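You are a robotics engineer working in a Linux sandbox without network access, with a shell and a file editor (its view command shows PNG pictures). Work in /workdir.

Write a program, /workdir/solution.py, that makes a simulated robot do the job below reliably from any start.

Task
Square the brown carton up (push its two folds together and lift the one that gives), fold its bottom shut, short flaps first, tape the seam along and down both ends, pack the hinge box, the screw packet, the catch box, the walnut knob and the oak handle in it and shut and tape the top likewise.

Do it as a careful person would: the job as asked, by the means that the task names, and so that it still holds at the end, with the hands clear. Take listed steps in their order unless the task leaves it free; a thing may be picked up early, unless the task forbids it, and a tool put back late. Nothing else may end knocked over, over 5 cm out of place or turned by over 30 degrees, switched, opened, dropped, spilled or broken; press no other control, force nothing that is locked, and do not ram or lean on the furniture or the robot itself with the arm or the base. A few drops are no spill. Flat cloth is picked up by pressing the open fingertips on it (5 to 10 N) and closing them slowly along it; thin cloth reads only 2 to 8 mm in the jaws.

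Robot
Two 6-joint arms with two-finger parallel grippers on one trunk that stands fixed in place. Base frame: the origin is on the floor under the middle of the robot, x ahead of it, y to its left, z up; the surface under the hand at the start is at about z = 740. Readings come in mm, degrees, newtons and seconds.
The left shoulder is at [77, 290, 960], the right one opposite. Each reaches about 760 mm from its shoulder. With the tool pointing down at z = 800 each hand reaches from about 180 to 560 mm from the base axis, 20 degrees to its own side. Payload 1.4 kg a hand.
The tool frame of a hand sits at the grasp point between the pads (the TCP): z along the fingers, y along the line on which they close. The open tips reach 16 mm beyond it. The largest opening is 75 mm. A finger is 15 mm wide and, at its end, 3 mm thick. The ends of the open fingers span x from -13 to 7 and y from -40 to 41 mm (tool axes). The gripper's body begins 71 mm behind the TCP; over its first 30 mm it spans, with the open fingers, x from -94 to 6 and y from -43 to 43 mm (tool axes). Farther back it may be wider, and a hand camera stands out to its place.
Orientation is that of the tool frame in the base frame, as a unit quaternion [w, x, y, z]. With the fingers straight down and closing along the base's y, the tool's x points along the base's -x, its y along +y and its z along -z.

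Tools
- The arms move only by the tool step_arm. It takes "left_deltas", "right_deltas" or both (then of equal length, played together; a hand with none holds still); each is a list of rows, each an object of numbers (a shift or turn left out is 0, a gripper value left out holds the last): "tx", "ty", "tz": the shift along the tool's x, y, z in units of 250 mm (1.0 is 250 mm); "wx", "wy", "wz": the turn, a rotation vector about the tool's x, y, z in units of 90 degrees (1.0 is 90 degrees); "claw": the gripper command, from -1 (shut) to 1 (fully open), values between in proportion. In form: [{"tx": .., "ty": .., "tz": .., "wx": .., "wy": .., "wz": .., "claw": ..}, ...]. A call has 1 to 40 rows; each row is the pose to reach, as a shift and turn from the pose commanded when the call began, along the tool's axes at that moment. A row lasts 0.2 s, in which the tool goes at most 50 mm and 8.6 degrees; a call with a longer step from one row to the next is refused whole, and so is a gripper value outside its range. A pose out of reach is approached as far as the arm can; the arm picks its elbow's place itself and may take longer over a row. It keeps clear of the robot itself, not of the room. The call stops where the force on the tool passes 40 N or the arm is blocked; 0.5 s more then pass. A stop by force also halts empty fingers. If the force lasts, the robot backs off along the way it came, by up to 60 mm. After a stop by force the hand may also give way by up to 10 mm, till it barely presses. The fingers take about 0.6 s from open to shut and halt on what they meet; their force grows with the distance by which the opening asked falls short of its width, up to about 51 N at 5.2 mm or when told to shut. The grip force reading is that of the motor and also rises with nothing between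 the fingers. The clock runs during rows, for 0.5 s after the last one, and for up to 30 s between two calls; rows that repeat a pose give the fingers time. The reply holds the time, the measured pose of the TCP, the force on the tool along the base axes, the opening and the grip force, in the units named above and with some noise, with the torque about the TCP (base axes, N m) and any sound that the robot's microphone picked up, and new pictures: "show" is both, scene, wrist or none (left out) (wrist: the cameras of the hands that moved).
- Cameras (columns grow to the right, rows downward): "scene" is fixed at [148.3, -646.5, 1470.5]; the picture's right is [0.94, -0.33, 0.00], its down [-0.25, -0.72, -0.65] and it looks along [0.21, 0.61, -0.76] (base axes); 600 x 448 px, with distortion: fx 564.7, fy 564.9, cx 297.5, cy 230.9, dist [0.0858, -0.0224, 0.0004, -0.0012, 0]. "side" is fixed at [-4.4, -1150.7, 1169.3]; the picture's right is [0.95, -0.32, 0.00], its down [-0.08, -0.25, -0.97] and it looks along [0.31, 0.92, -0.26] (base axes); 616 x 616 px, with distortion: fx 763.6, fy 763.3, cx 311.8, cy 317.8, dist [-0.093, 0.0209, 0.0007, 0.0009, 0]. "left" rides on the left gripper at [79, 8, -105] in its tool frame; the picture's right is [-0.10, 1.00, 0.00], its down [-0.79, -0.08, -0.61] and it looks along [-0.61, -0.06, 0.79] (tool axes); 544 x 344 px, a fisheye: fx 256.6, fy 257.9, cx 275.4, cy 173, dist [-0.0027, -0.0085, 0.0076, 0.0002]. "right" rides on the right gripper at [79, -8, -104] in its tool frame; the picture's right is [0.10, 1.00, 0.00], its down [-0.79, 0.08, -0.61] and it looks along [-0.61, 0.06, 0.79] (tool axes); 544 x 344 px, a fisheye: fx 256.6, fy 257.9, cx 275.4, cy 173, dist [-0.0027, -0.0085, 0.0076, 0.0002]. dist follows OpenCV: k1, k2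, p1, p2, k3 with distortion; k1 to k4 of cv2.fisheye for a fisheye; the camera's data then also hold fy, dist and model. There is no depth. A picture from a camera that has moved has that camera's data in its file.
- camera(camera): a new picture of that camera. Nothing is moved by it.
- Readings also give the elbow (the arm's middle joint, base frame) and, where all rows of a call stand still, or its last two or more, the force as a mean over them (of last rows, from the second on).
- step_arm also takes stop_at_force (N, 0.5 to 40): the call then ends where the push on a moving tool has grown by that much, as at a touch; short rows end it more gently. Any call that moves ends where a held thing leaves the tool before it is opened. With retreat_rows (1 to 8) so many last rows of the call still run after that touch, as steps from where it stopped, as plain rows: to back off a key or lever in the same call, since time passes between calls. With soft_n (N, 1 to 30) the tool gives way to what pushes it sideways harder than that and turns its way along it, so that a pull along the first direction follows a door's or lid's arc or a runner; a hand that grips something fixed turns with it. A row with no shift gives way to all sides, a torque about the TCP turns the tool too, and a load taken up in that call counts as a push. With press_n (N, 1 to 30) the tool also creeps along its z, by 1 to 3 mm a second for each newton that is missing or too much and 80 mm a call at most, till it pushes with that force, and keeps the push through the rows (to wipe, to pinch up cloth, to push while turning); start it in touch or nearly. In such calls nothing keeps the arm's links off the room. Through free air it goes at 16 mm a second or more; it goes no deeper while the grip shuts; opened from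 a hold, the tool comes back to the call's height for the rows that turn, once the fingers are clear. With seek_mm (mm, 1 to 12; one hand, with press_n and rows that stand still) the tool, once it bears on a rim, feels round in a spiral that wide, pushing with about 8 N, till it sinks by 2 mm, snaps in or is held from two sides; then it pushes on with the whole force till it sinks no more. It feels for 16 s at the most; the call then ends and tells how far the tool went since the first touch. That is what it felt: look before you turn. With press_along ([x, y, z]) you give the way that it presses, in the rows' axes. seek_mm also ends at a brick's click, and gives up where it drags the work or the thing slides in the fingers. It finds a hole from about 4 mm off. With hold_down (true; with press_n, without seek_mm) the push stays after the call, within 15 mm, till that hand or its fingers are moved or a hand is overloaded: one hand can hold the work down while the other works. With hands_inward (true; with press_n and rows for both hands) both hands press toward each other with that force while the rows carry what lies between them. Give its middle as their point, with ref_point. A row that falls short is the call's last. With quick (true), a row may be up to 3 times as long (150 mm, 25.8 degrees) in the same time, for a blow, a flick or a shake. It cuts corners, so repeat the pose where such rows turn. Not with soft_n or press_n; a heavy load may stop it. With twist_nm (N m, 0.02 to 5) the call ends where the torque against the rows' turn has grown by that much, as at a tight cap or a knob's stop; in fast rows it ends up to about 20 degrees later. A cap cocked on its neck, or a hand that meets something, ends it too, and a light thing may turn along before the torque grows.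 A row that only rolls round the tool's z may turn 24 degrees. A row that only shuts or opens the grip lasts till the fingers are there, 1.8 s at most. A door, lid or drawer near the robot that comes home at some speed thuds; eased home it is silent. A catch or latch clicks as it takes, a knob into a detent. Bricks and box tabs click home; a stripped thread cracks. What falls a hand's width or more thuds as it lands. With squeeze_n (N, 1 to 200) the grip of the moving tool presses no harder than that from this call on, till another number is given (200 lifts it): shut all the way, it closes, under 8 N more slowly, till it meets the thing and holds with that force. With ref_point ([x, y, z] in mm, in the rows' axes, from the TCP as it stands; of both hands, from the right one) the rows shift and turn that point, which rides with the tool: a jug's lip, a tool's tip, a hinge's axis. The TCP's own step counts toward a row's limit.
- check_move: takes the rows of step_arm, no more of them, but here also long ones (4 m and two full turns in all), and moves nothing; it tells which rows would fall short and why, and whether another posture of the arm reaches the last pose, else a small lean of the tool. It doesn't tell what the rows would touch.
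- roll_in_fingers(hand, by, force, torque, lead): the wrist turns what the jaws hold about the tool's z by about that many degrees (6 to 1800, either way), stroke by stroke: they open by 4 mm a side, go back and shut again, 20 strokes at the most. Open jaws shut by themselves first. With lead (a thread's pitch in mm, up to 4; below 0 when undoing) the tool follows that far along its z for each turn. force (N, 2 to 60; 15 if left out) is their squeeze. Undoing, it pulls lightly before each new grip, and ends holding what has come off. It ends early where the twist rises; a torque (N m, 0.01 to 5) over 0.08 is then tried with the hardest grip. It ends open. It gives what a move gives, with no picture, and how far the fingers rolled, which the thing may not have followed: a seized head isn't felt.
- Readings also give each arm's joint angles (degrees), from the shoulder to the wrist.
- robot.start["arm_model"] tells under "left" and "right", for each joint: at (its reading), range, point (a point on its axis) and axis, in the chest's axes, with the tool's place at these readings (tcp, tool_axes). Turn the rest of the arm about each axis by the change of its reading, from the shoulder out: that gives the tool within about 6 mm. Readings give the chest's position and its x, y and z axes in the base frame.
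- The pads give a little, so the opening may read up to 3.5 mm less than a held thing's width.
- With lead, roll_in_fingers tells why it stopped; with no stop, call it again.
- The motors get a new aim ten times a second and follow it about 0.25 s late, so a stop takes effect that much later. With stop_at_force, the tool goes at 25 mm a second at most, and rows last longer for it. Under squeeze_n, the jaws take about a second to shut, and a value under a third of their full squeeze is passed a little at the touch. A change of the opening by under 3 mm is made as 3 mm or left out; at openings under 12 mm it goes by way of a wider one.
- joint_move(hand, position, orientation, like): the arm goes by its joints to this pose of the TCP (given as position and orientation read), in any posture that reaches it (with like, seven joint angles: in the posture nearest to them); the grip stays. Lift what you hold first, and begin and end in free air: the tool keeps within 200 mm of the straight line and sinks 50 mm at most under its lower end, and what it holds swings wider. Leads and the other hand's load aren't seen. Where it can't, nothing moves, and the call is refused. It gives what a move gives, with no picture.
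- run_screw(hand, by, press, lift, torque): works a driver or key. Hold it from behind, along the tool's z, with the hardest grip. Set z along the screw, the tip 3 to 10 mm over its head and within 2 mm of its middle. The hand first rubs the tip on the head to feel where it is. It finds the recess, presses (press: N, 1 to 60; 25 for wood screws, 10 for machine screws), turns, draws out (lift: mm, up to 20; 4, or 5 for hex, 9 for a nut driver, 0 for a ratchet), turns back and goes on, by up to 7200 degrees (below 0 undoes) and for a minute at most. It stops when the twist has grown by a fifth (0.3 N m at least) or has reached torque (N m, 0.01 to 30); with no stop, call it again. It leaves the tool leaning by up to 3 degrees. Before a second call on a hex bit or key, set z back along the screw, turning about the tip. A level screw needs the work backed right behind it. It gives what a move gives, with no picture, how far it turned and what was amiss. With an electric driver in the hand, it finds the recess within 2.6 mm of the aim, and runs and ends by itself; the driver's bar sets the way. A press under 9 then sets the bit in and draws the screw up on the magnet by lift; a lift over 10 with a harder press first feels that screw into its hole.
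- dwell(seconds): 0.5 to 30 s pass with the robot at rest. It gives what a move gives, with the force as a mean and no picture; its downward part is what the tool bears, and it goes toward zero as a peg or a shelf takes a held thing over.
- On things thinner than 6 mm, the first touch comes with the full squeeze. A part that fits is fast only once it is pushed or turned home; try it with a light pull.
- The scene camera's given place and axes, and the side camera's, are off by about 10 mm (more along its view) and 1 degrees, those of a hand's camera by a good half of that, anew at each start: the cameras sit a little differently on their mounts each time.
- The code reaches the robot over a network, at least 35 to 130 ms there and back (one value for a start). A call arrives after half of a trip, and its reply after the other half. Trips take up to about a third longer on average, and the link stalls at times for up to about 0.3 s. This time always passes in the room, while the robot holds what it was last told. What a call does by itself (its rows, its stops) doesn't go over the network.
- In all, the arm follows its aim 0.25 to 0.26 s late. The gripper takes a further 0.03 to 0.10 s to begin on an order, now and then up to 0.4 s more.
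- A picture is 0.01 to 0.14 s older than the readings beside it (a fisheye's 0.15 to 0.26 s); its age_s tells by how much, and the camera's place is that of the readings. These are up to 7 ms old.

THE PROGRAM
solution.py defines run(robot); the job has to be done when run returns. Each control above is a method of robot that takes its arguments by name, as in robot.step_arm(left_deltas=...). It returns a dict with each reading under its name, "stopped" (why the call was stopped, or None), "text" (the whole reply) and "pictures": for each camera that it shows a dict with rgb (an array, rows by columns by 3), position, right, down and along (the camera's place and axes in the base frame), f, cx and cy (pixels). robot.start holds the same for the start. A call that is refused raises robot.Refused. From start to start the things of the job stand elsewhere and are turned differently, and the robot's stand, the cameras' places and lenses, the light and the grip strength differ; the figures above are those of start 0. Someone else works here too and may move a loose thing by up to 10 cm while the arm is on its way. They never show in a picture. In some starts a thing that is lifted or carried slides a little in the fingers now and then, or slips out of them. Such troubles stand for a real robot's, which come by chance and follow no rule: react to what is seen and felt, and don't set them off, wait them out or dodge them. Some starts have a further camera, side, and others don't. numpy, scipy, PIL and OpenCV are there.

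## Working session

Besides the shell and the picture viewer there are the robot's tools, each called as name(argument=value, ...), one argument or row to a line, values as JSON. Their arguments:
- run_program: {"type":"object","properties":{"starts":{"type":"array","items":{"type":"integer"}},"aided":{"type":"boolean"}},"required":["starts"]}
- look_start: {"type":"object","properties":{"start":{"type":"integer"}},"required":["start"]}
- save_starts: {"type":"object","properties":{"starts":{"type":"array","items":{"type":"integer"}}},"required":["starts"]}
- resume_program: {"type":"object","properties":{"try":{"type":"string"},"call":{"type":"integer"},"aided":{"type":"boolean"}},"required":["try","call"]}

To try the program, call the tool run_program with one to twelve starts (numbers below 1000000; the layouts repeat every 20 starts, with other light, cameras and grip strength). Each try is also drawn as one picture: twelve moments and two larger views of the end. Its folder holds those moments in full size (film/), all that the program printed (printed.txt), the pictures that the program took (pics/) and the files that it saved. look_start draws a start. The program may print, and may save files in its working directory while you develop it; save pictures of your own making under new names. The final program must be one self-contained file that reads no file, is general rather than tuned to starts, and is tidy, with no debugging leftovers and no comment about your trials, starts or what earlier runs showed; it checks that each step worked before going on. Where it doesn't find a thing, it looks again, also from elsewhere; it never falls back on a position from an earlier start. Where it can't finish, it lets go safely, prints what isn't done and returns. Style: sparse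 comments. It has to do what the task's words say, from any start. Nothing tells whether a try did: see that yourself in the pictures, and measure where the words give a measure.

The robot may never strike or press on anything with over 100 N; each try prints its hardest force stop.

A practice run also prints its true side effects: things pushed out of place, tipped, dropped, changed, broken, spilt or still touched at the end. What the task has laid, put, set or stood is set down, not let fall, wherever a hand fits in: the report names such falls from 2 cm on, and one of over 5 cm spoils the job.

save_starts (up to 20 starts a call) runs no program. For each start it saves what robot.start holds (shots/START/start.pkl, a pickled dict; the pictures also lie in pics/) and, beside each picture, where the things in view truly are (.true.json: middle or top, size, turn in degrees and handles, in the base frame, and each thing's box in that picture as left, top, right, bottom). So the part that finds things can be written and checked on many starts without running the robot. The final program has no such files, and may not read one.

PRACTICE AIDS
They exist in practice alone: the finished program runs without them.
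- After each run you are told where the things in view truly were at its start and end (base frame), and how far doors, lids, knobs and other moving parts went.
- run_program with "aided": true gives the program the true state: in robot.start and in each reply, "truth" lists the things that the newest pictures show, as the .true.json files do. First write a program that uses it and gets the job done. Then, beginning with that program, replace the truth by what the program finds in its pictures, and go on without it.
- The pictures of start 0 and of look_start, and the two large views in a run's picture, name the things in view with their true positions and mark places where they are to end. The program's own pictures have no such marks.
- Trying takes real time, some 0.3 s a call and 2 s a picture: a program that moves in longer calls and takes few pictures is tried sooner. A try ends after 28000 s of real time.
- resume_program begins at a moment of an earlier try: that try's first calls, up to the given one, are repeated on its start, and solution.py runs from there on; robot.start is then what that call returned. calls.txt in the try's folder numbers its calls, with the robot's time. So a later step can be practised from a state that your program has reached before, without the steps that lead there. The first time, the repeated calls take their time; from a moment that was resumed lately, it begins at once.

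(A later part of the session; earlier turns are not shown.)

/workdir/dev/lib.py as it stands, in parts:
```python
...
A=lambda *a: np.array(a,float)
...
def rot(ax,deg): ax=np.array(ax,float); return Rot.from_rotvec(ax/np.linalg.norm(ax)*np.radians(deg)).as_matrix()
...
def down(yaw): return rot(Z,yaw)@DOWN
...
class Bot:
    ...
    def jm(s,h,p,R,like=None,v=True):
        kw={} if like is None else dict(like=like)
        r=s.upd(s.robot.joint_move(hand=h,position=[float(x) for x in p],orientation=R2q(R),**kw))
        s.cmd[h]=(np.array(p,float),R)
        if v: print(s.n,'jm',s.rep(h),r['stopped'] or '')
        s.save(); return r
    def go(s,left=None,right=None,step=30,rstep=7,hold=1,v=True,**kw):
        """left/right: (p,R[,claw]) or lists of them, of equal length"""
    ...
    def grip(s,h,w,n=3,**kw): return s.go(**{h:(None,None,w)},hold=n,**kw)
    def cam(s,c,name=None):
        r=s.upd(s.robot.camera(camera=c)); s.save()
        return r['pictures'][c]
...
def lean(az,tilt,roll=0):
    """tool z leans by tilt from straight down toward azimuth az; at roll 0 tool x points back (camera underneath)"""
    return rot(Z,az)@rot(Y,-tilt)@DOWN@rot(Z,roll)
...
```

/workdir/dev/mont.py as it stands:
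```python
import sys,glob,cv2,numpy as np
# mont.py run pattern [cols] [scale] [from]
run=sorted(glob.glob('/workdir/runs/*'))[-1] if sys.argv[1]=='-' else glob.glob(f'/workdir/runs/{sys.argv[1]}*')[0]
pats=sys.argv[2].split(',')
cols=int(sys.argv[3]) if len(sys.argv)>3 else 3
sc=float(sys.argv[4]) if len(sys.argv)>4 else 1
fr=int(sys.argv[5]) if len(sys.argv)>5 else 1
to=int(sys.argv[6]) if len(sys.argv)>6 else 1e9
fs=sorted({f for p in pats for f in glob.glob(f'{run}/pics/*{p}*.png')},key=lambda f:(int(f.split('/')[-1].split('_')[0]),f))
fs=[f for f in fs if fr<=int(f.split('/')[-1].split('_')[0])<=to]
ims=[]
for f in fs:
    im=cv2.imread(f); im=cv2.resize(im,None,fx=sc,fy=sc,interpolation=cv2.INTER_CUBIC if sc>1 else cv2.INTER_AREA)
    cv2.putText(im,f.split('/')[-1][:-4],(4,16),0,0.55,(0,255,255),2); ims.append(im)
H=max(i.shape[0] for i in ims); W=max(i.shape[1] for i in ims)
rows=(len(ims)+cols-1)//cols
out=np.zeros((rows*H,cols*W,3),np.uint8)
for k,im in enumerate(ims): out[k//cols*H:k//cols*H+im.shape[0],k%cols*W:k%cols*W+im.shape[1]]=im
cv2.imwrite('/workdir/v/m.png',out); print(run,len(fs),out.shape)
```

resume_program(
  try="012_start1",
  call=11,
  aided=true,
)

```text
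start 1: the program ran to its end; ended at 72 s after 26 calls; force stops 0; side effects: fit carton right is still touched; fit carton left is still touched; picture: runs/013_start1/film.png
truly, at the start (base frame, mm): brown carton middle [423.0, -116.0, 742.0], turned -93.0 degrees; hinge box middle [612.0, 183.0, 761.0], turned -51.0 degrees; brown carton inside top [381.0, -114.0, 808.0], turned -93.0 degrees; screw packet middle [549.0, 113.0, 763.0], turned -40.0 degrees; catch box middle [477.0, 187.0, 759.0], turned -47.0 degrees; walnut knob middle [535.0, 262.0, 765.0], turned -135.0 degrees; oak handle middle [441.0, 288.0, 760.0], turned -129.0 degrees; brown carton front bottom flap middle [342.0, -112.0, 742.0], turned to 0.0 degrees (shut 90.0, open 0.0); brown carton left bottom flap middle [347.0, -82.0, 748.0], turned to 0.0 degrees (shut 90.0, open 0.0); brown carton back bottom flap middle [335.0, -241.0, 750.0], turned to 0.0 degrees (shut 90.0, open 0.0); brown carton left wall middle [424.0, -86.0, 748.0], turned to 2.0 degrees (shut 90.0, open 0.0); brown carton back wall middle [417.0, -245.0, 750.0], turned to 178.0 degrees (shut 90.0, open 0.0); brown carton right bottom flap middle [338.0, -272.0, 744.0], turned to -0.0 degrees (shut 90.0, open 0.0); brown carton right wall middle [415.0, -276.0, 744.0], turned to 2.0 degrees (shut 90.0, open 0.0); brown carton left top flap middle [502.0, -89.0, 748.0], turned to 0.0 degrees (shut 90.0, open 0.0); brown carton front top flap middle [504.0, -120.0, 742.0], turned to 0.0 degrees (shut 90.0, open 0.0)
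truly, at the end (base frame, mm): brown carton middle [426.0, -115.0, 746.0], turned -97.0 degrees; hinge box middle [612.0, 183.0, 761.0], turned -51.0 degrees; brown carton inside top [384.0, -108.0, 813.0], turned -97.0 degrees; screw packet middle [549.0, 113.0, 763.0], turned -40.0 degrees; catch box middle [477.0, 187.0, 759.0], turned -47.0 degrees; oak handle middle [441.0, 288.0, 760.0], turned -129.0 degrees; brown carton left wall middle [437.0, -17.0, 810.0], turned to 89.5 degrees (shut 90.0, open 0.0); brown carton right wall middle [414.0, -210.0, 816.0], turned to 89.5 degrees (shut 90.0, open 0.0); brown carton left bottom flap middle [360.0, -8.0, 810.0], turned to 0.0 degrees (shut 90.0, open 0.0); brown carton left top flap middle [514.0, -27.0, 810.0], turned to 1.4 degrees (shut 90.0, open 0.0); brown carton right bottom flap middle [337.0, -201.0, 815.0], turned to -0.0 degrees (shut 90.0, open 0.0); brown carton right top flap middle [491.0, -219.0, 815.0], turned to -0.0 degrees (shut 90.0, open 0.0); brown carton back wall middle [426.0, -112.0, 880.0], turned to 90.5 degrees (shut 90.0, open 0.0); brown carton front bottom flap middle [345.0, -105.0, 746.0], turned to 0.3 degrees (shut 90.0, open 0.0); brown carton back bottom flap middle [345.0, -103.0, 880.0], turned to 0.0 degrees (shut 90.0, open 0.0); brown carton front top flap middle [506.0, -124.0, 746.0], turned to 0.0 degrees (shut 90.0, open 0.0)
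truly, parts that move: brown carton front bottom flap turns from 90 (shut) to 0 (open) degrees: 0 at the start, 0 to 0.3 on the way, 0.3 at the end; brown carton left bottom flap turns from 90 (shut) to 0 (open) degrees: 0 at the start, 0 to 0 on the way, 0 at the end; brown carton back bottom flap turns from 90 (shut) to 0 (open) degrees: 0 at the start, 0 to 0 on the way, 0 at the end; brown carton left wall turns from 90 (shut) to 0 (open) degrees: 2 at the start, 2 to 118.2 on the way, 89.5 at the end; brown carton back wall turns from 90 (shut) to 0 (open) degrees: 178 at the start, 61.8 to 178 on the way, 90.5 at the end; brown carton right bottom flap turns from 90 (shut) to 0 (open) degrees: -0 at the start, -0 to -0 on the way, -0 at the end; brown carton right wall turns from 90 (shut) to 0 (open) degrees: 2 at the start, 2 to 118.2 on the way, 89.5 at the end; brown carton left top flap turns from 90 (shut) to 0 (open) degrees: 0 at the start, 0 to 2.7 on the way, 1.4 at the end
(15, 10) [2.8 7.7 3.2] [ 0.6 -6.9  0.5]    C [424.0, -114.0, 745.0] yaw-95.0 tilt2 bbf=0 fbf=0? lbf=0 rbf=-0 ftf=0 ltf=0 rtf=-0 bw=171 lw=9 rw=9 
(30, 5) [-0.3  5.9  4.3] [ 0.5 -7.4  0.2]    C [424.0, -113.0, 753.0] yaw-94.0 tilt7 bbf=0 fbf=0? lbf=0 rbf=-0 ftf=0 ltf=0 rtf=-0 bw=171 lw=9 rw=9 
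(60, 4) [1.7 4.1 4.8] [ 1.7 -4.1  0.9]    C [430.0, -112.0, 743.0] yaw-96.0 tilt0 bbf=0 fbf=0 lbf=0 rbf=-0 ftf=0? ltf=0 rtf=-0 bw=124 lw=56 rw=56 
(90, 4) [3.4 3.8 6. ] [ 1.  -2.3  2.1]    C [429.0, -113.0, 743.0] yaw-97.0 tilt1 bbf=0 fbf=0 lbf=0 rbf=-0 ftf=0? ltf=0 rtf=-0 bw=88 lw=92 rw=92 
  back    C [429.0, -113.0, 742.0] yaw-96.0 tilt0 bbf=0? fbf=0 lbf=0 rbf=-0 ftf=0 ltf=0 rtf=-0 bw=141 lw=39 rw=39 
100 [2.2 3.3 4.4] [ 2.1 -2.3  1.5]    C [427.0, -115.0, 743.0] yaw-97.0 tilt1 bbf=0 fbf=0 lbf=0 rbf=-0 ftf=0? ltf=0 rtf=-0 bw=77 lw=103 rw=103 
  back    C [428.0, -114.0, 742.0] yaw-97.0 tilt0 bbf=0? fbf=0 lbf=0 rbf=-0 ftf=0 ltf=0 rtf=-0 bw=131 lw=49 rw=49 
110 [1.5 3.2 2.6] [-1.3 -4.6  1.7]    C [420.0, -128.0, 746.0] yaw-99.0 tilt3 bbf=0 fbf=0? lbf=0 rbf=-0 btf=0 ftf=0? ltf=2 rtf=-0 bw=62 lw=118 rw=118 
  back    C [424.0, -115.0, 742.0] yaw-98.0 tilt0 bbf=0? fbf=0 lbf=0 rbf=-0 btf=0? ftf=0 ltf=1 rtf=-0 bw=123 lw=57 rw=57 
120 [ 3.5 12.5  5.4] [ -2.7 -19.7   1.8]    C [425.0, -109.0, 753.0] yaw-98.0 tilt6 bbf=0? fbf=0 lbf=0 rbf=-0 btf=0? ftf=0 ltf=3 rtf=-0 bw=79 lw=101 rw=101 
  back    C [427.0, -114.0, 742.0] yaw-96.0 tilt0 bbf=0? fbf=0 lbf=0 rbf=-0 btf=0? ftf=0 ltf=1 rtf=-0 bw=119 lw=61 rw=61
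```

```bash
cd /workdir; python3 dev/mont.py - side 4 0.6
```

```text
/workdir/runs/013_start1 12 (1110, 1480, 3)
```

View /workdir/v/m.png

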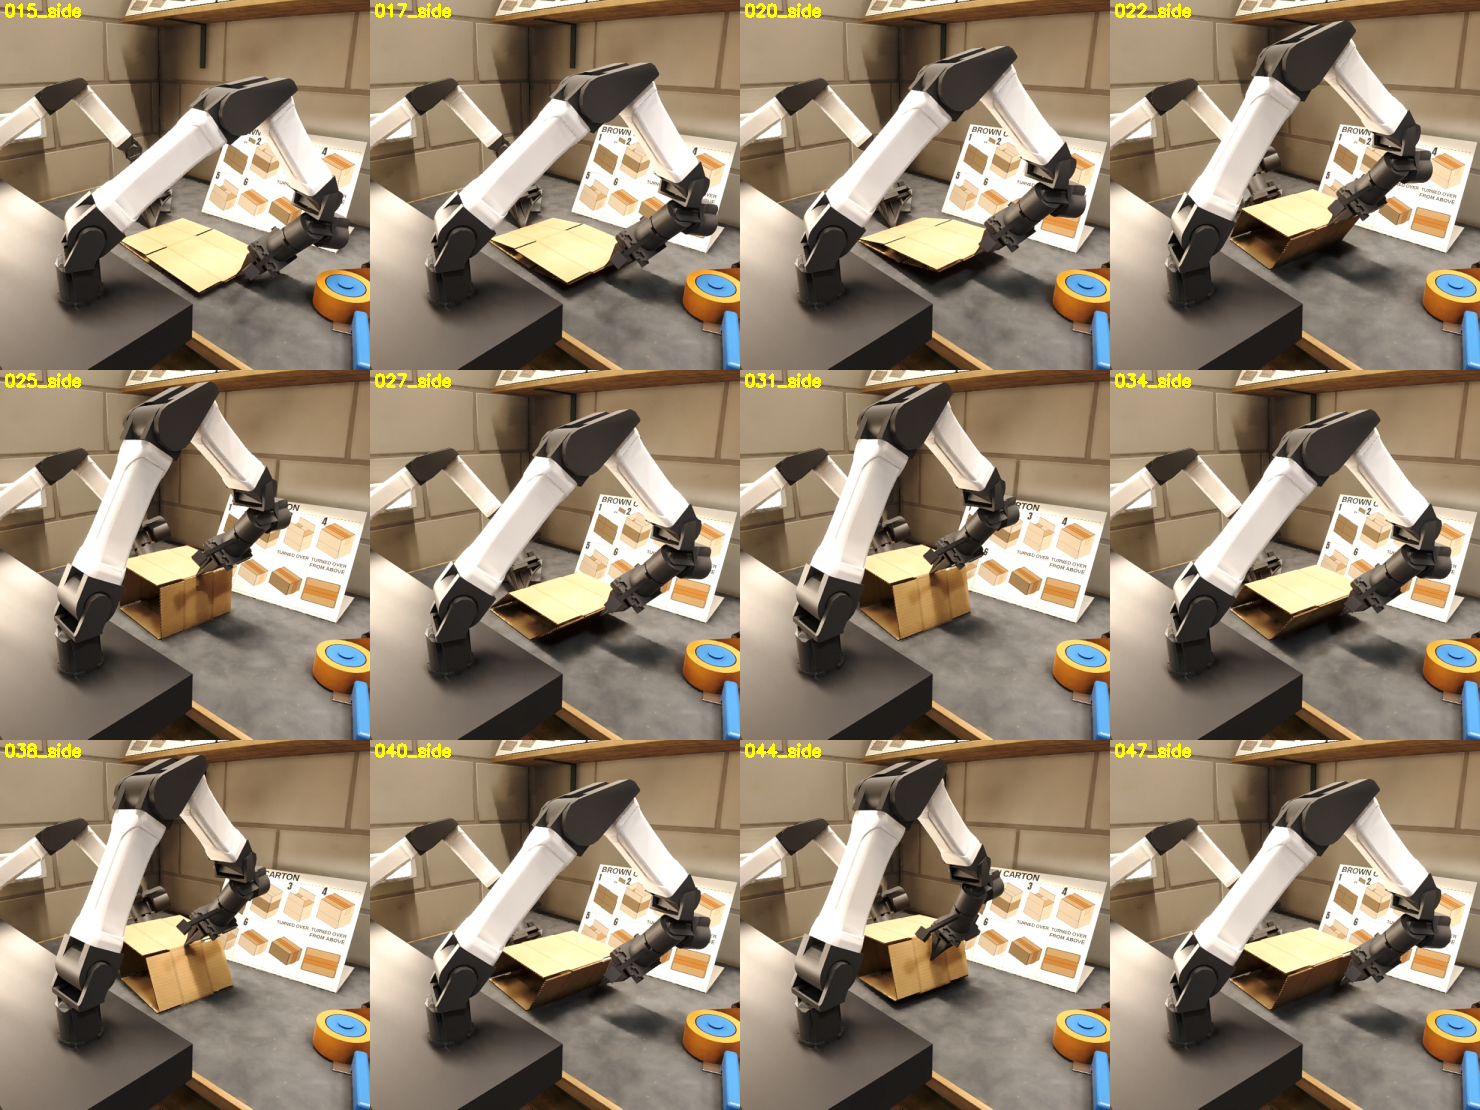

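```bash
cd /workdir; cat > solution.py <<'EOF'
import sys; sys.path.insert(0,'/workdir/dev')
from lib import *
def run(robot):
    b=Bot(robot)
    b.jm('right',A(330,-480,960),down(-7)); b.cam('right')
    b.go(right=(A(430,-495,900),down(-7))); b.cam('right')
    g=b.T['blue tape gun']; print(g); yaw=g['yaw']; e=rot(Z,yaw)@X
    H=A(*g['handles'][0])+e*25
    R=down(yaw)
    b.go(right=(H+A(0,0,120),R,75)); b.cam('right')
    b.go(right=(H+A(0,0,-6),R,75),step=15); b.cam('right')
    b.grip('right',0); b.cam('right')
    b.go(right=(H+A(0,0,120),R),step=15); b.cam('right'); print(b.T['blue tape gun'])
    b.go(right=(A(290,-230,860),down(yaw+60))); b.cam('side'); print(b.T['blue tape gun'])
    b.cam('left')
EOF
```

```text
(no output)
```

run_program(
  starts=[0],
  aided=true,
)

```text
start 0: the program ran to its end; ended at 15 s after 15 calls; force stops 0; side effects: fit gun is still touched; picture: runs/014_start0/film.png
truly, at the start (base frame, mm): brown carton middle [326.0, -127.0, 742.0], turned -79.0 degrees; hinge box middle [421.0, 144.0, 761.0], turned -81.0 degrees; brown carton inside top [284.0, -135.0, 808.0], turned -79.0 degrees; screw packet middle [331.0, 116.0, 763.0], turned -70.0 degrees; catch box middle [307.0, 216.0, 759.0], turned -77.0 degrees; walnut knob middle [395.0, 251.0, 765.0], turned -165.0 degrees; oak handle middle [327.0, 321.0, 760.0], turned -159.0 degrees; fittings board middle [354.0, 220.0, 744.0], turned -165.0 degrees; brown carton left wall middle [320.0, -97.0, 748.0], turned to 2.0 degrees (shut 90.0, open 0.0); brown carton left bottom flap middle [244.0, -112.0, 748.0], turned to 0.0 degrees (shut 90.0, open 0.0); brown carton front bottom flap middle [246.0, -142.0, 742.0], turned to 0.0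 degrees (shut 90.0, open 0.0); brown carton back wall middle [349.0, -255.0, 750.0], turned to 178.0 degrees (shut 90.0, open 0.0); brown carton back bottom flap middle [269.0, -270.0, 750.0], turned to 0.0 degrees (shut 90.0, open 0.0); brown carton left top flap middle [396.0, -83.0, 748.0], turned to 0.0 degrees (shut 90.0, open 0.0); brown carton front top flap middle [406.0, -112.0, 742.0], turned to 0.0 degrees (shut 90.0, open 0.0); brown carton right wall middle [355.0, -285.0, 744.0], turned to 2.0 degrees (shut 90.0, open 0.0)
truly, at the end (base frame, mm): brown carton middle [326.0, -127.0, 742.0], turned -79.0 degrees; hinge box middle [421.0, 144.0, 761.0], turned -81.0 degrees; brown carton inside top [284.0, -135.0, 808.0], turned -79.0 degrees; screw packet middle [331.0, 116.0, 763.0], turned -70.0 degrees; catch box middle [307.0, 216.0, 759.0], turned -77.0 degrees; walnut knob middle [395.0, 251.0, 765.0], turned -165.0 degrees; oak handle middle [327.0, 321.0, 760.0], turned -159.0 degrees; blue tape gun middle [315.0, -173.0, 864.0], turned 52.0 degrees; brown carton back bottom flap middle [269.0, -270.0, 750.0], turned to 0.0 degrees (shut 90.0, open 0.0); brown carton back wall middle [349.0, -255.0, 750.0], turned to 178.0 degrees (shut 90.0, open 0.0); brown carton right bottom flap middle [279.0, -299.0, 744.0], turned to -0.0 degrees (shut 90.0, open 0.0); brown carton right wall middle [355.0, -285.0, 744.0], turned to 2.0 degrees (shut 90.0, open 0.0); brown carton front bottom flap middle [246.0, -142.0, 742.0], turned to 0.0 degrees (shut 90.0, open 0.0); brown carton left bottom flap middle [244.0, -112.0, 748.0], turned to 0.0 degrees (shut 90.0, open 0.0); brown carton back top flap middle [429.0, -240.0, 750.0], turned to 0.0 degrees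 (shut 90.0, open 0.0); brown carton left wall middle [320.0, -97.0, 748.0], turned to 2.0 degrees (shut 90.0, open 0.0)
truly, parts that move: brown carton left wall turns from 90 (shut) to 0 (open) degrees: 2 at the start, 2 to 2 on the way, 2 at the end; brown carton left bottom flap turns from 90 (shut) to 0 (open) degrees: 0 at the start, 0 to 0 on the way, 0 at the end; brown carton front bottom flap turns from 90 (shut) to 0 (open) degrees: 0 at the start, 0 to 0 on the way, 0 at the end; brown carton back wall turns from 90 (shut) to 0 (open) degrees: 178 at the start, 178 to 178 on the way, 178 at the end; brown carton back bottom flap turns from 90 (shut) to 0 (open) degrees: 0 at the start, 0 to 0 on the way, 0 at the end; brown carton left top flap turns from 90 (shut) to 0 (open) degrees: 0 at the start, 0 to 0 on the way, 0 at the end; brown carton front top flap turns from 90 (shut) to 0 (open) degrees: 0 at the start, 0 to 0 on the way, 0 at the end; brown carton right wall turns from 90 (shut) to 0 (open) degrees: 2 at the start, 2 to 2 on the way, 2 at the end
1 jm r p[ 330.1 -481.   960.5] e[ 0.1 -1.   0.5] er[-0.1  0.1 -0.1] F[-1.6  0.5 -1.3] o75.0 g0.0 q[-31  21  85  75  90 -24] 
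3 go r p[ 429.9 -495.2  900.9] e[-0.1 -0.2  0.9] er[-0.4 -0.1  0.1] F[-2.9  1.  -0.4] o75.0 g0.1 q[-26  45  60  75  90 -19] 
{'name': 'blue tape gun', 'centre': [329.0, -476.0, 769.0], 'size': [307.0, 125.0, 58.0], 'yaw': -7.0, 'tilt': 0, 'foot_top_z': [740.0, 798.0], 'handles': [[234.0, -482.0, 769.0]]}
5 go r p[ 257.8 -484.5  889.2] e[-1.   0.5  0.2] er[-0.1  0.6 -0.2] F[ 0.7  0.4 -0.3] o75.0 g0.0 q[-38  12 113  56  90 -31] 
7 go r p[ 258.4 -485.1  762.8] e[-0.4 -0.1 -0.2] er[-0.4  0.3  0.1] F[-0.3 -0.4  0.3] o75.0 g0.1 q[-38  28 125  27  90 -31] 
9 go r p[ 258.7 -486.9  763.1] e[-0.1 -1.9  0.1] er[-0.8  0.2 -0.2] F[0.  0.6 2.3] o22.1 g50.7 q[-38  28 125  27  91 -31] 
11 go r p[ 255.9 -484.   887.6] e[-2.9  1.  -1.4] er[-0.   1.2 -0.3] F[-0.7 -0.1 -5.4] o22.1 g51.0 q[-38  12 113  56  91 -31] 
{'name': 'blue tape gun', 'centre': [329.0, -466.0, 891.0], 'size': [307.0, 125.0, 58.0], 'yaw': -8.0, 'tilt': 2, 'foot_top_z': [855.0, 926.0], 'handles': [[234.0, -471.0, 894.0]]}
13 go r p[ 288.1 -233.2  859.1] e[-1.9 -3.2 -0.9] er[-0.9  0.5 -0.4] F[-1.7 -0.1 -4.2] o22.1 g50.9 q[ 22   8 125  48  91 -30] 
{'name': 'blue tape gun', 'centre': [315.0, -173.0, 864.0], 'size': [307.0, 125.0, 58.0], 'yaw': 52.0, 'tilt': 2, 'foot_top_z': [828.0, 899.0], 'handles': [[271.0, -257.0, 867.0]]}
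```

```bash
cd /workdir; python3 dev/mont.py - side,right,left 3 1
```

```text
/workdir/runs/014_start0 8 (1848, 1848, 3)
```

View /workdir/v/m.png

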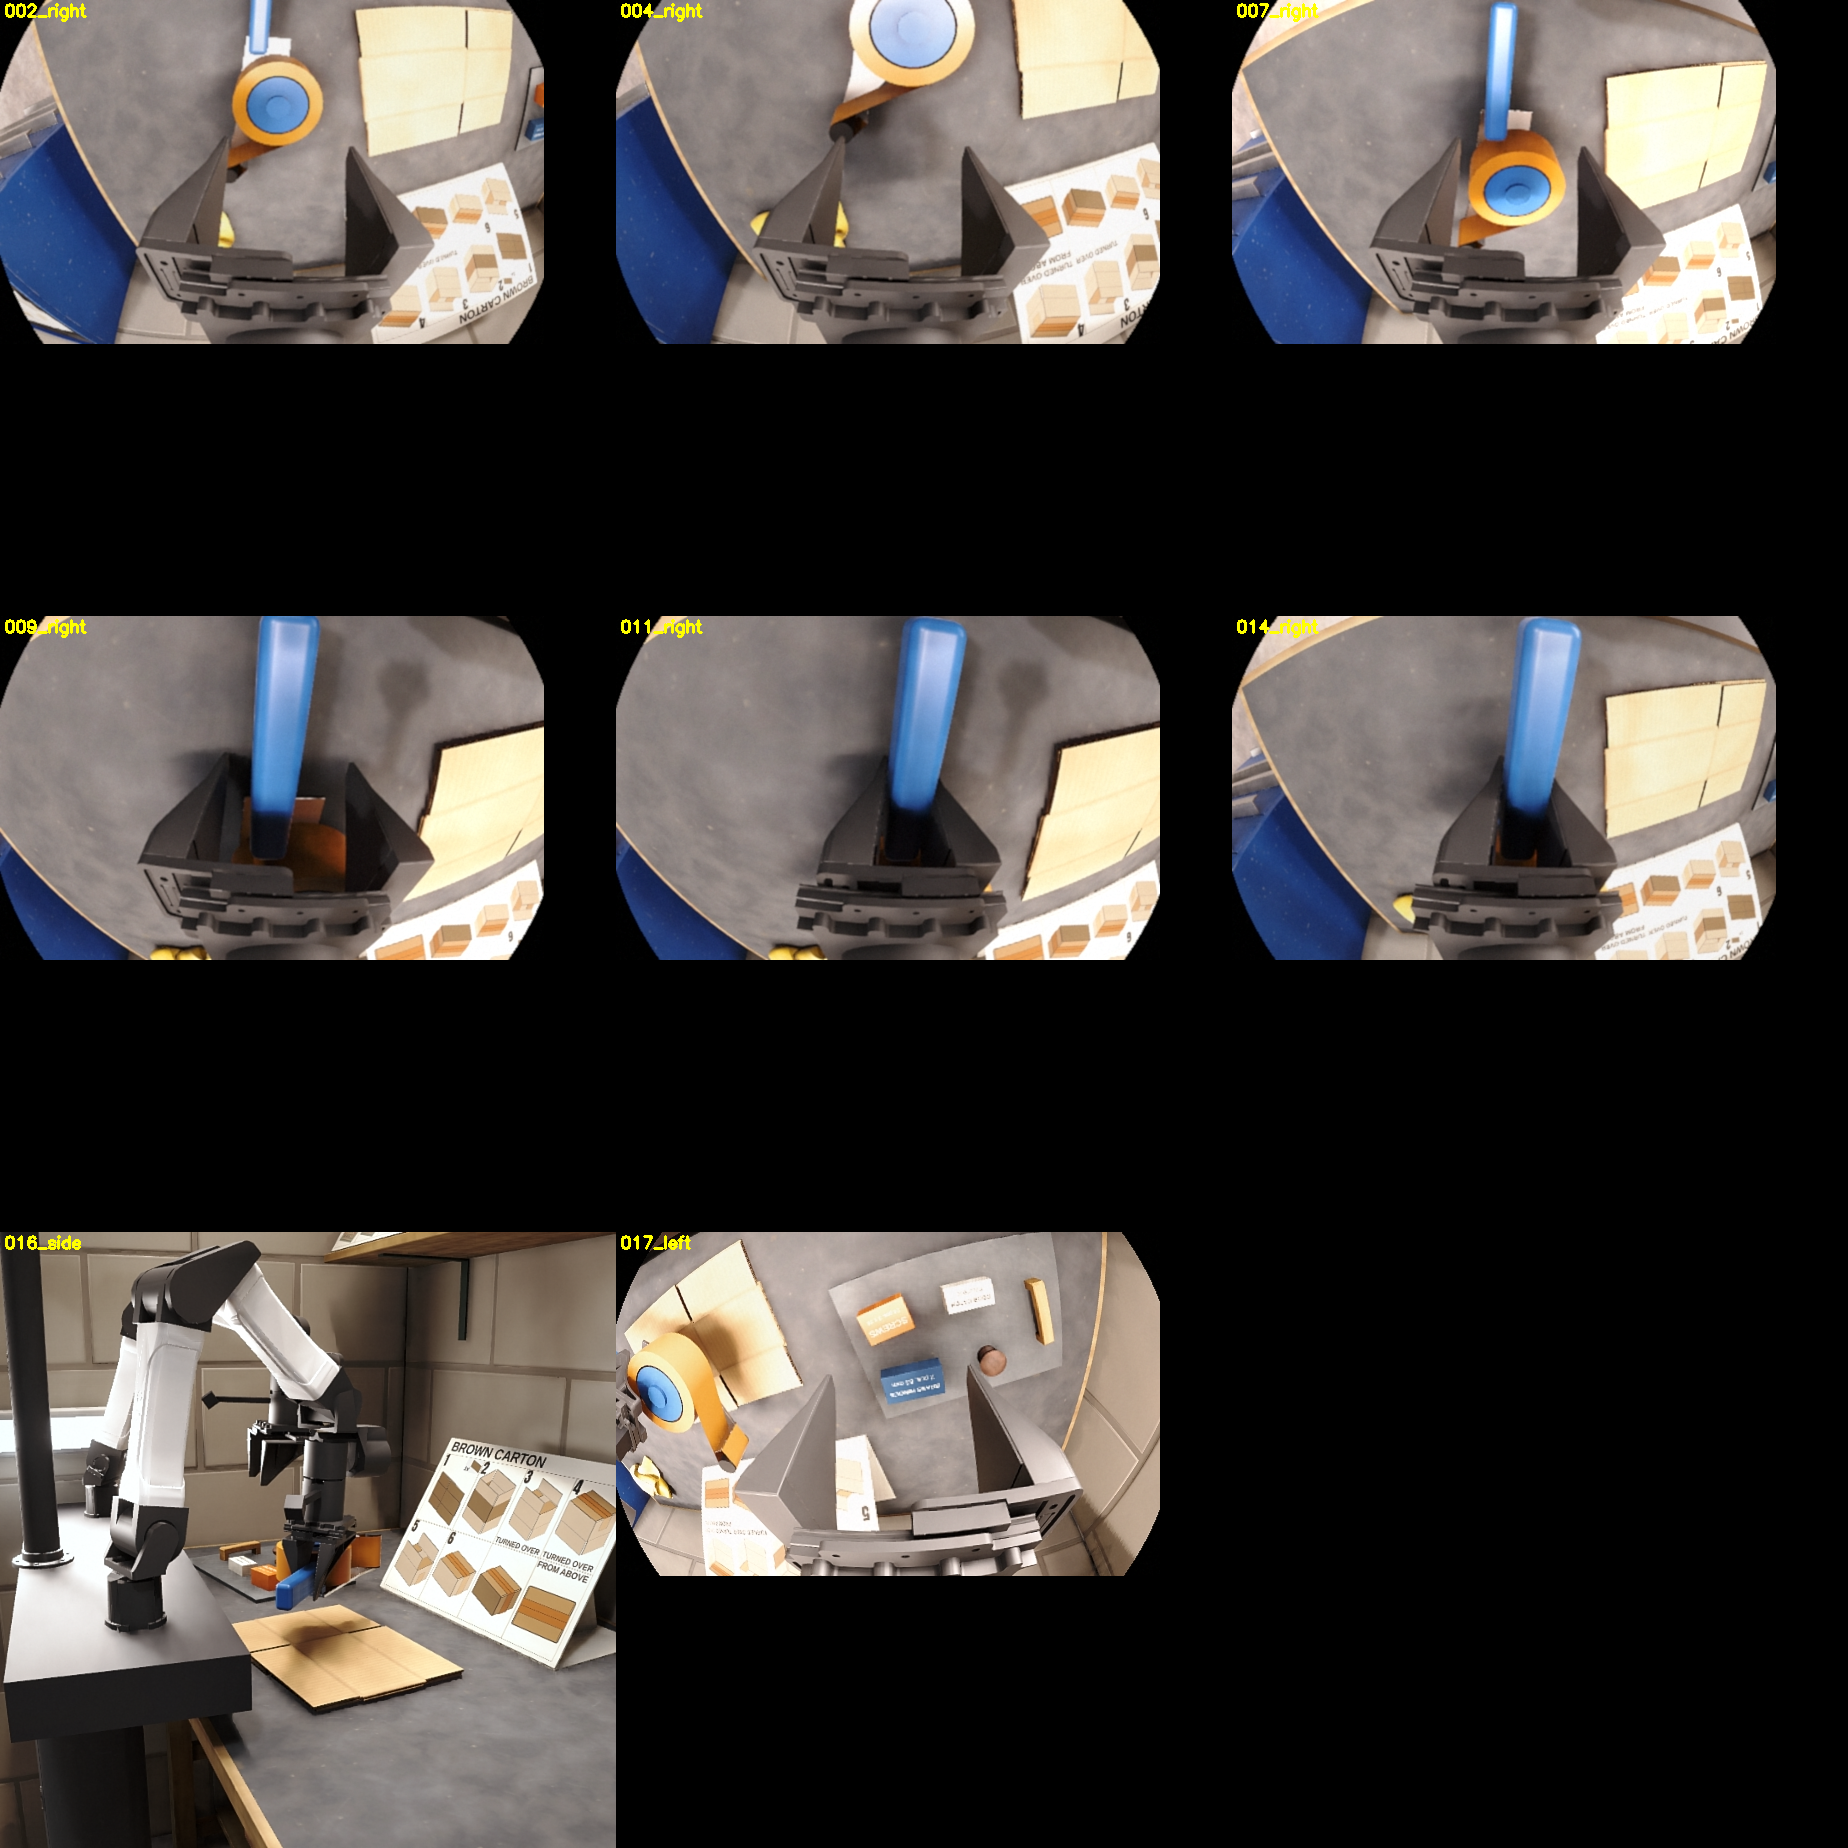

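```bash
cd /workdir; python3 - <<'EOF'
s=open('dev/mont.py').read()
s=s[:s.index("H=max(")]+'''rows=[ims[i:i+cols] for i in range(0,len(ims),cols)]
W=max(sum(i.shape[1] for i in r) for r in rows)
out=[]
for r in rows:
    o=np.zeros((max(i.shape[0] for i in r),W,3),np.uint8); x=0
    for im in r: o[:im.shape[0],x:x+im.shape[1]]=im; x+=im.shape[1]
    out.append(o)
out=np.vstack(out)
cv2.imwrite('/workdir/v/m.png',out); print(run,len(fs),out.shape)
'''
s=s.replace("im=cv2.imread(f); im=","im=cv2.imread(f); sc=float(sys.argv[4])*(0.5584 if 'side' in f else 0.768 if 'scene' in f else 1); im=")
open('dev/mont.py','w').write(s)
EOF
cat > solution.py <<'EOF'
import sys; sys.path.insert(0,'/workdir/dev')
from lib import *
def run(robot):
    b=Bot(robot,('014_start0',15))
    b.go(right=(A(300,-200,820),down(85))); b.cam('side'); g=b.T['blue tape gun']; print(g)
    head=A(*g['centre'])+rot(Z,g['yaw'])@A(135,-40,25)
    for R in (down(-10),down(-70),lean(-60,35)):
        b.go(left=(head-R@A(35,0,38),R,75)); b.cam('left')
    b.go(left=(A(330,200,900),down(0)))
    b.go(right=(A(300,-200,860),down(120))); b.cam('side'); g=b.T['blue tape gun']; print(g)
    head=A(*g['centre'])+rot(Z,g['yaw'])@A(135,-40,0)
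    R=lean(-120,45); b.go(left=(head-R@A(35,0,50),R,75)); b.cam('left')
EOF
```

```text
(no output)
```

resume_program(
  try="014_start0",
  call=15,
  aided=true,
)

```text
start 0: the program ran to its end; ended at 30 s after 13 calls; force stops 0; side effects: fit gun is still touched; picture: runs/015_start0/film.png
truly, at the start (base frame, mm): brown carton middle [326.0, -127.0, 742.0], turned -79.0 degrees; hinge box middle [421.0, 144.0, 761.0], turned -81.0 degrees; brown carton inside top [284.0, -135.0, 808.0], turned -79.0 degrees; screw packet middle [331.0, 116.0, 763.0], turned -70.0 degrees; catch box middle [307.0, 216.0, 759.0], turned -77.0 degrees; walnut knob middle [395.0, 251.0, 765.0], turned -165.0 degrees; oak handle middle [327.0, 321.0, 760.0], turned -159.0 degrees; fittings board middle [354.0, 220.0, 744.0], turned -165.0 degrees; brown carton left wall middle [320.0, -97.0, 748.0], turned to 2.0 degrees (shut 90.0, open 0.0); brown carton left bottom flap middle [244.0, -112.0, 748.0], turned to 0.0 degrees (shut 90.0, open 0.0); brown carton front bottom flap middle [246.0, -142.0, 742.0], turned to 0.0 degrees (shut 90.0, open 0.0); brown carton back wall middle [349.0, -255.0, 750.0], turned to 178.0 degrees (shut 90.0, open 0.0); brown carton back bottom flap middle [269.0, -270.0, 750.0], turned to 0.0 degrees (shut 90.0, open 0.0); brown carton left top flap middle [396.0, -83.0, 748.0], turned to 0.0 degrees (shut 90.0, open 0.0); brown carton front top flap middle [406.0, -112.0, 742.0], turned to 0.0 degrees (shut 90.0, open 0.0); brown carton right wall middle [355.0, -285.0, 744.0], turned to 2.0 degrees (shut 90.0, open 0.0)
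truly, at the end (base frame, mm): brown carton middle [326.0, -127.0, 742.0], turned -79.0 degrees; hinge box middle [421.0, 144.0, 761.0], turned -81.0 degrees; brown carton inside top [284.0, -135.0, 808.0], turned -79.0 degrees; screw packet middle [331.0, 116.0, 763.0], turned -70.0 degrees; catch box middle [307.0, 216.0, 759.0], turned -77.0 degrees; walnut knob middle [395.0, 251.0, 765.0], turned -165.0 degrees; oak handle middle [327.0, 321.0, 760.0], turned -159.0 degrees; blue tape gun middle [255.0, -159.0, 864.0], turned 119.0 degrees; brown carton back wall middle [349.0, -255.0, 750.0], turned to 178.0 degrees (shut 90.0, open 0.0); brown carton back bottom flap middle [269.0, -270.0, 750.0], turned to 0.0 degrees (shut 90.0, open 0.0); brown carton front bottom flap middle [246.0, -142.0, 742.0], turned to 0.0 degrees (shut 90.0, open 0.0); brown carton right wall middle [355.0, -285.0, 744.0], turned to 2.0 degrees (shut 90.0, open 0.0); brown carton right bottom flap middle [279.0, -299.0, 744.0], turned to -0.0 degrees (shut 90.0, open 0.0); brown carton left wall middle [320.0, -97.0, 748.0], turned to 2.0 degrees (shut 90.0, open 0.0); brown carton left bottom flap middle [244.0, -112.0, 748.0], turned to 0.0 degrees (shut 90.0, open 0.0); brown carton back top flap middle [429.0, -240.0, 750.0], turned to 0.0 degrees (shut 90.0, open 0.0)
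truly, parts that move: brown carton left wall turns from 90 (shut) to 0 (open) degrees: 2 at the start, 2 to 2 on the way, 2 at the end; brown carton left bottom flap turns from 90 (shut) to 0 (open) degrees: 0 at the start, 0 to 0 on the way, 0 at the end; brown carton front bottom flap turns from 90 (shut) to 0 (open) degrees: 0 at the start, 0 to 0 on the way, 0 at the end; brown carton back wall turns from 90 (shut) to 0 (open) degrees: 178 at the start, 178 to 178 on the way, 178 at the end; brown carton back bottom flap turns from 90 (shut) to 0 (open) degrees: 0 at the start, 0 to 0 on the way, 0 at the end; brown carton left top flap turns from 90 (shut) to 0 (open) degrees: 0 at the start, 0 to 0 on the way, 0 at the end; brown carton front top flap turns from 90 (shut) to 0 (open) degrees: 0 at the start, 0 to 0 on the way, 0 at the end; brown carton right wall turns from 90 (shut) to 0 (open) degrees: 2 at the start, 2 to 2 on the way, 2 at the end
16 go r p[ 301.  -203.9  819.2] e[ 1.  -3.9 -0.8] er[-0.8 -0.1 -0.3] F[-0.5  0.1 -2.2] o22.1 g50.9 q[ 30  14 128  38  91 -55] 
{'name': 'blue tape gun', 'centre': [291.0, -142.0, 824.0], 'size': [307.0, 125.0, 58.0], 'yaw': 84.0, 'tilt': 1, 'foot_top_z': [792.0, 857.0], 'handles': [[299.0, -237.0, 826.0]]}
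18 go l p[379.5 -20.2 887.4] e[ 0.1 -2.2  0.4] er[-0.5 -0.3  0.1] F[-3.2  2.9 -1.2] o75.0 g0.1 q[42 54 46 79 90 32] 
20 go l p[371.8 -26.3 886.5] e[14.9 18.5 -0.5] er[-0.1  0.1 42.6] F[ 3.8 -4.2 -0.8] o75.0 g0.0 q[45 57 41 82 90 17] left hand out of reach, approached as far as the arm can: row 4 (row 4: the arm would meet the other arm; short by 5.0 mm and 9.0 degrees)
22 go l p[371.7 -26.  886.1] e[ 23.4  -8.1 -14.1] er[24.4 25.8 31.5] F[ 0.8 -1.4 -0.5] o75.0 g0.2 q[45 57 41 82 90 17] left hand out of reach, approached as far as the arm can: row 1 (row 1: the arm would meet the other arm; short by 4.0 mm and 7.0 degrees)
24 go l p[332.2 200.1 901.7] e[2.2 0.1 1.7] er[ 0.3  0.1 -0.3] F[ 4.1 -0.4 -0.1] o75.0 g0.1 q[ 18  16 105  60  90  17] 
25 go r p[ 302.1 -201.6  859. ] e[ 2.1 -1.6 -1. ] er[-0.8 -0.6 -0.2] F[ 0.4  0.3 -4.1] o22.1 g51.4 q[ 32   4 129  46  91 -87] 
{'name': 'blue tape gun', 'centre': [255.0, -159.0, 863.0], 'size': [307.0, 125.0, 58.0], 'yaw': 119.0, 'tilt': 0, 'foot_top_z': [834.0, 893.0], 'handles': [[315.0, -232.0, 864.0]]}
27 go l p[231.5 -13.1 923.2] e[ 1.7 -0.8  0.1] er[ 0.2 -0.3  0.3] F[-0.6 -0.4 -0.2] o75.0 g0.1 q[ 48   8 114  41  48 -65]
```

```bash
cd /workdir; python3 - <<'EOF'
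import glob,cv2,numpy as np
r=sorted(glob.glob('runs/*'))[-1]
fs=sorted(glob.glob(r+'/pics/*left.png')); print(fs)
ims=[cv2.resize(cv2.imread(f)[0:200,140:400],None,fx=3,fy=3,interpolation=cv2.INTER_CUBIC) for f in fs[-4:]]
cv2.imwrite('v/m.png',np.vstack([np.hstack(ims[:2]),np.hstack(ims[2:])]))
EOF
```

```text
['runs/015_start0/pics/018_left.png', 'runs/015_start0/pics/023_left.png', 'runs/015_start0/pics/025_left.png', 'runs/015_start0/pics/027_left.png', 'runs/015_start0/pics/033_left.png']
```

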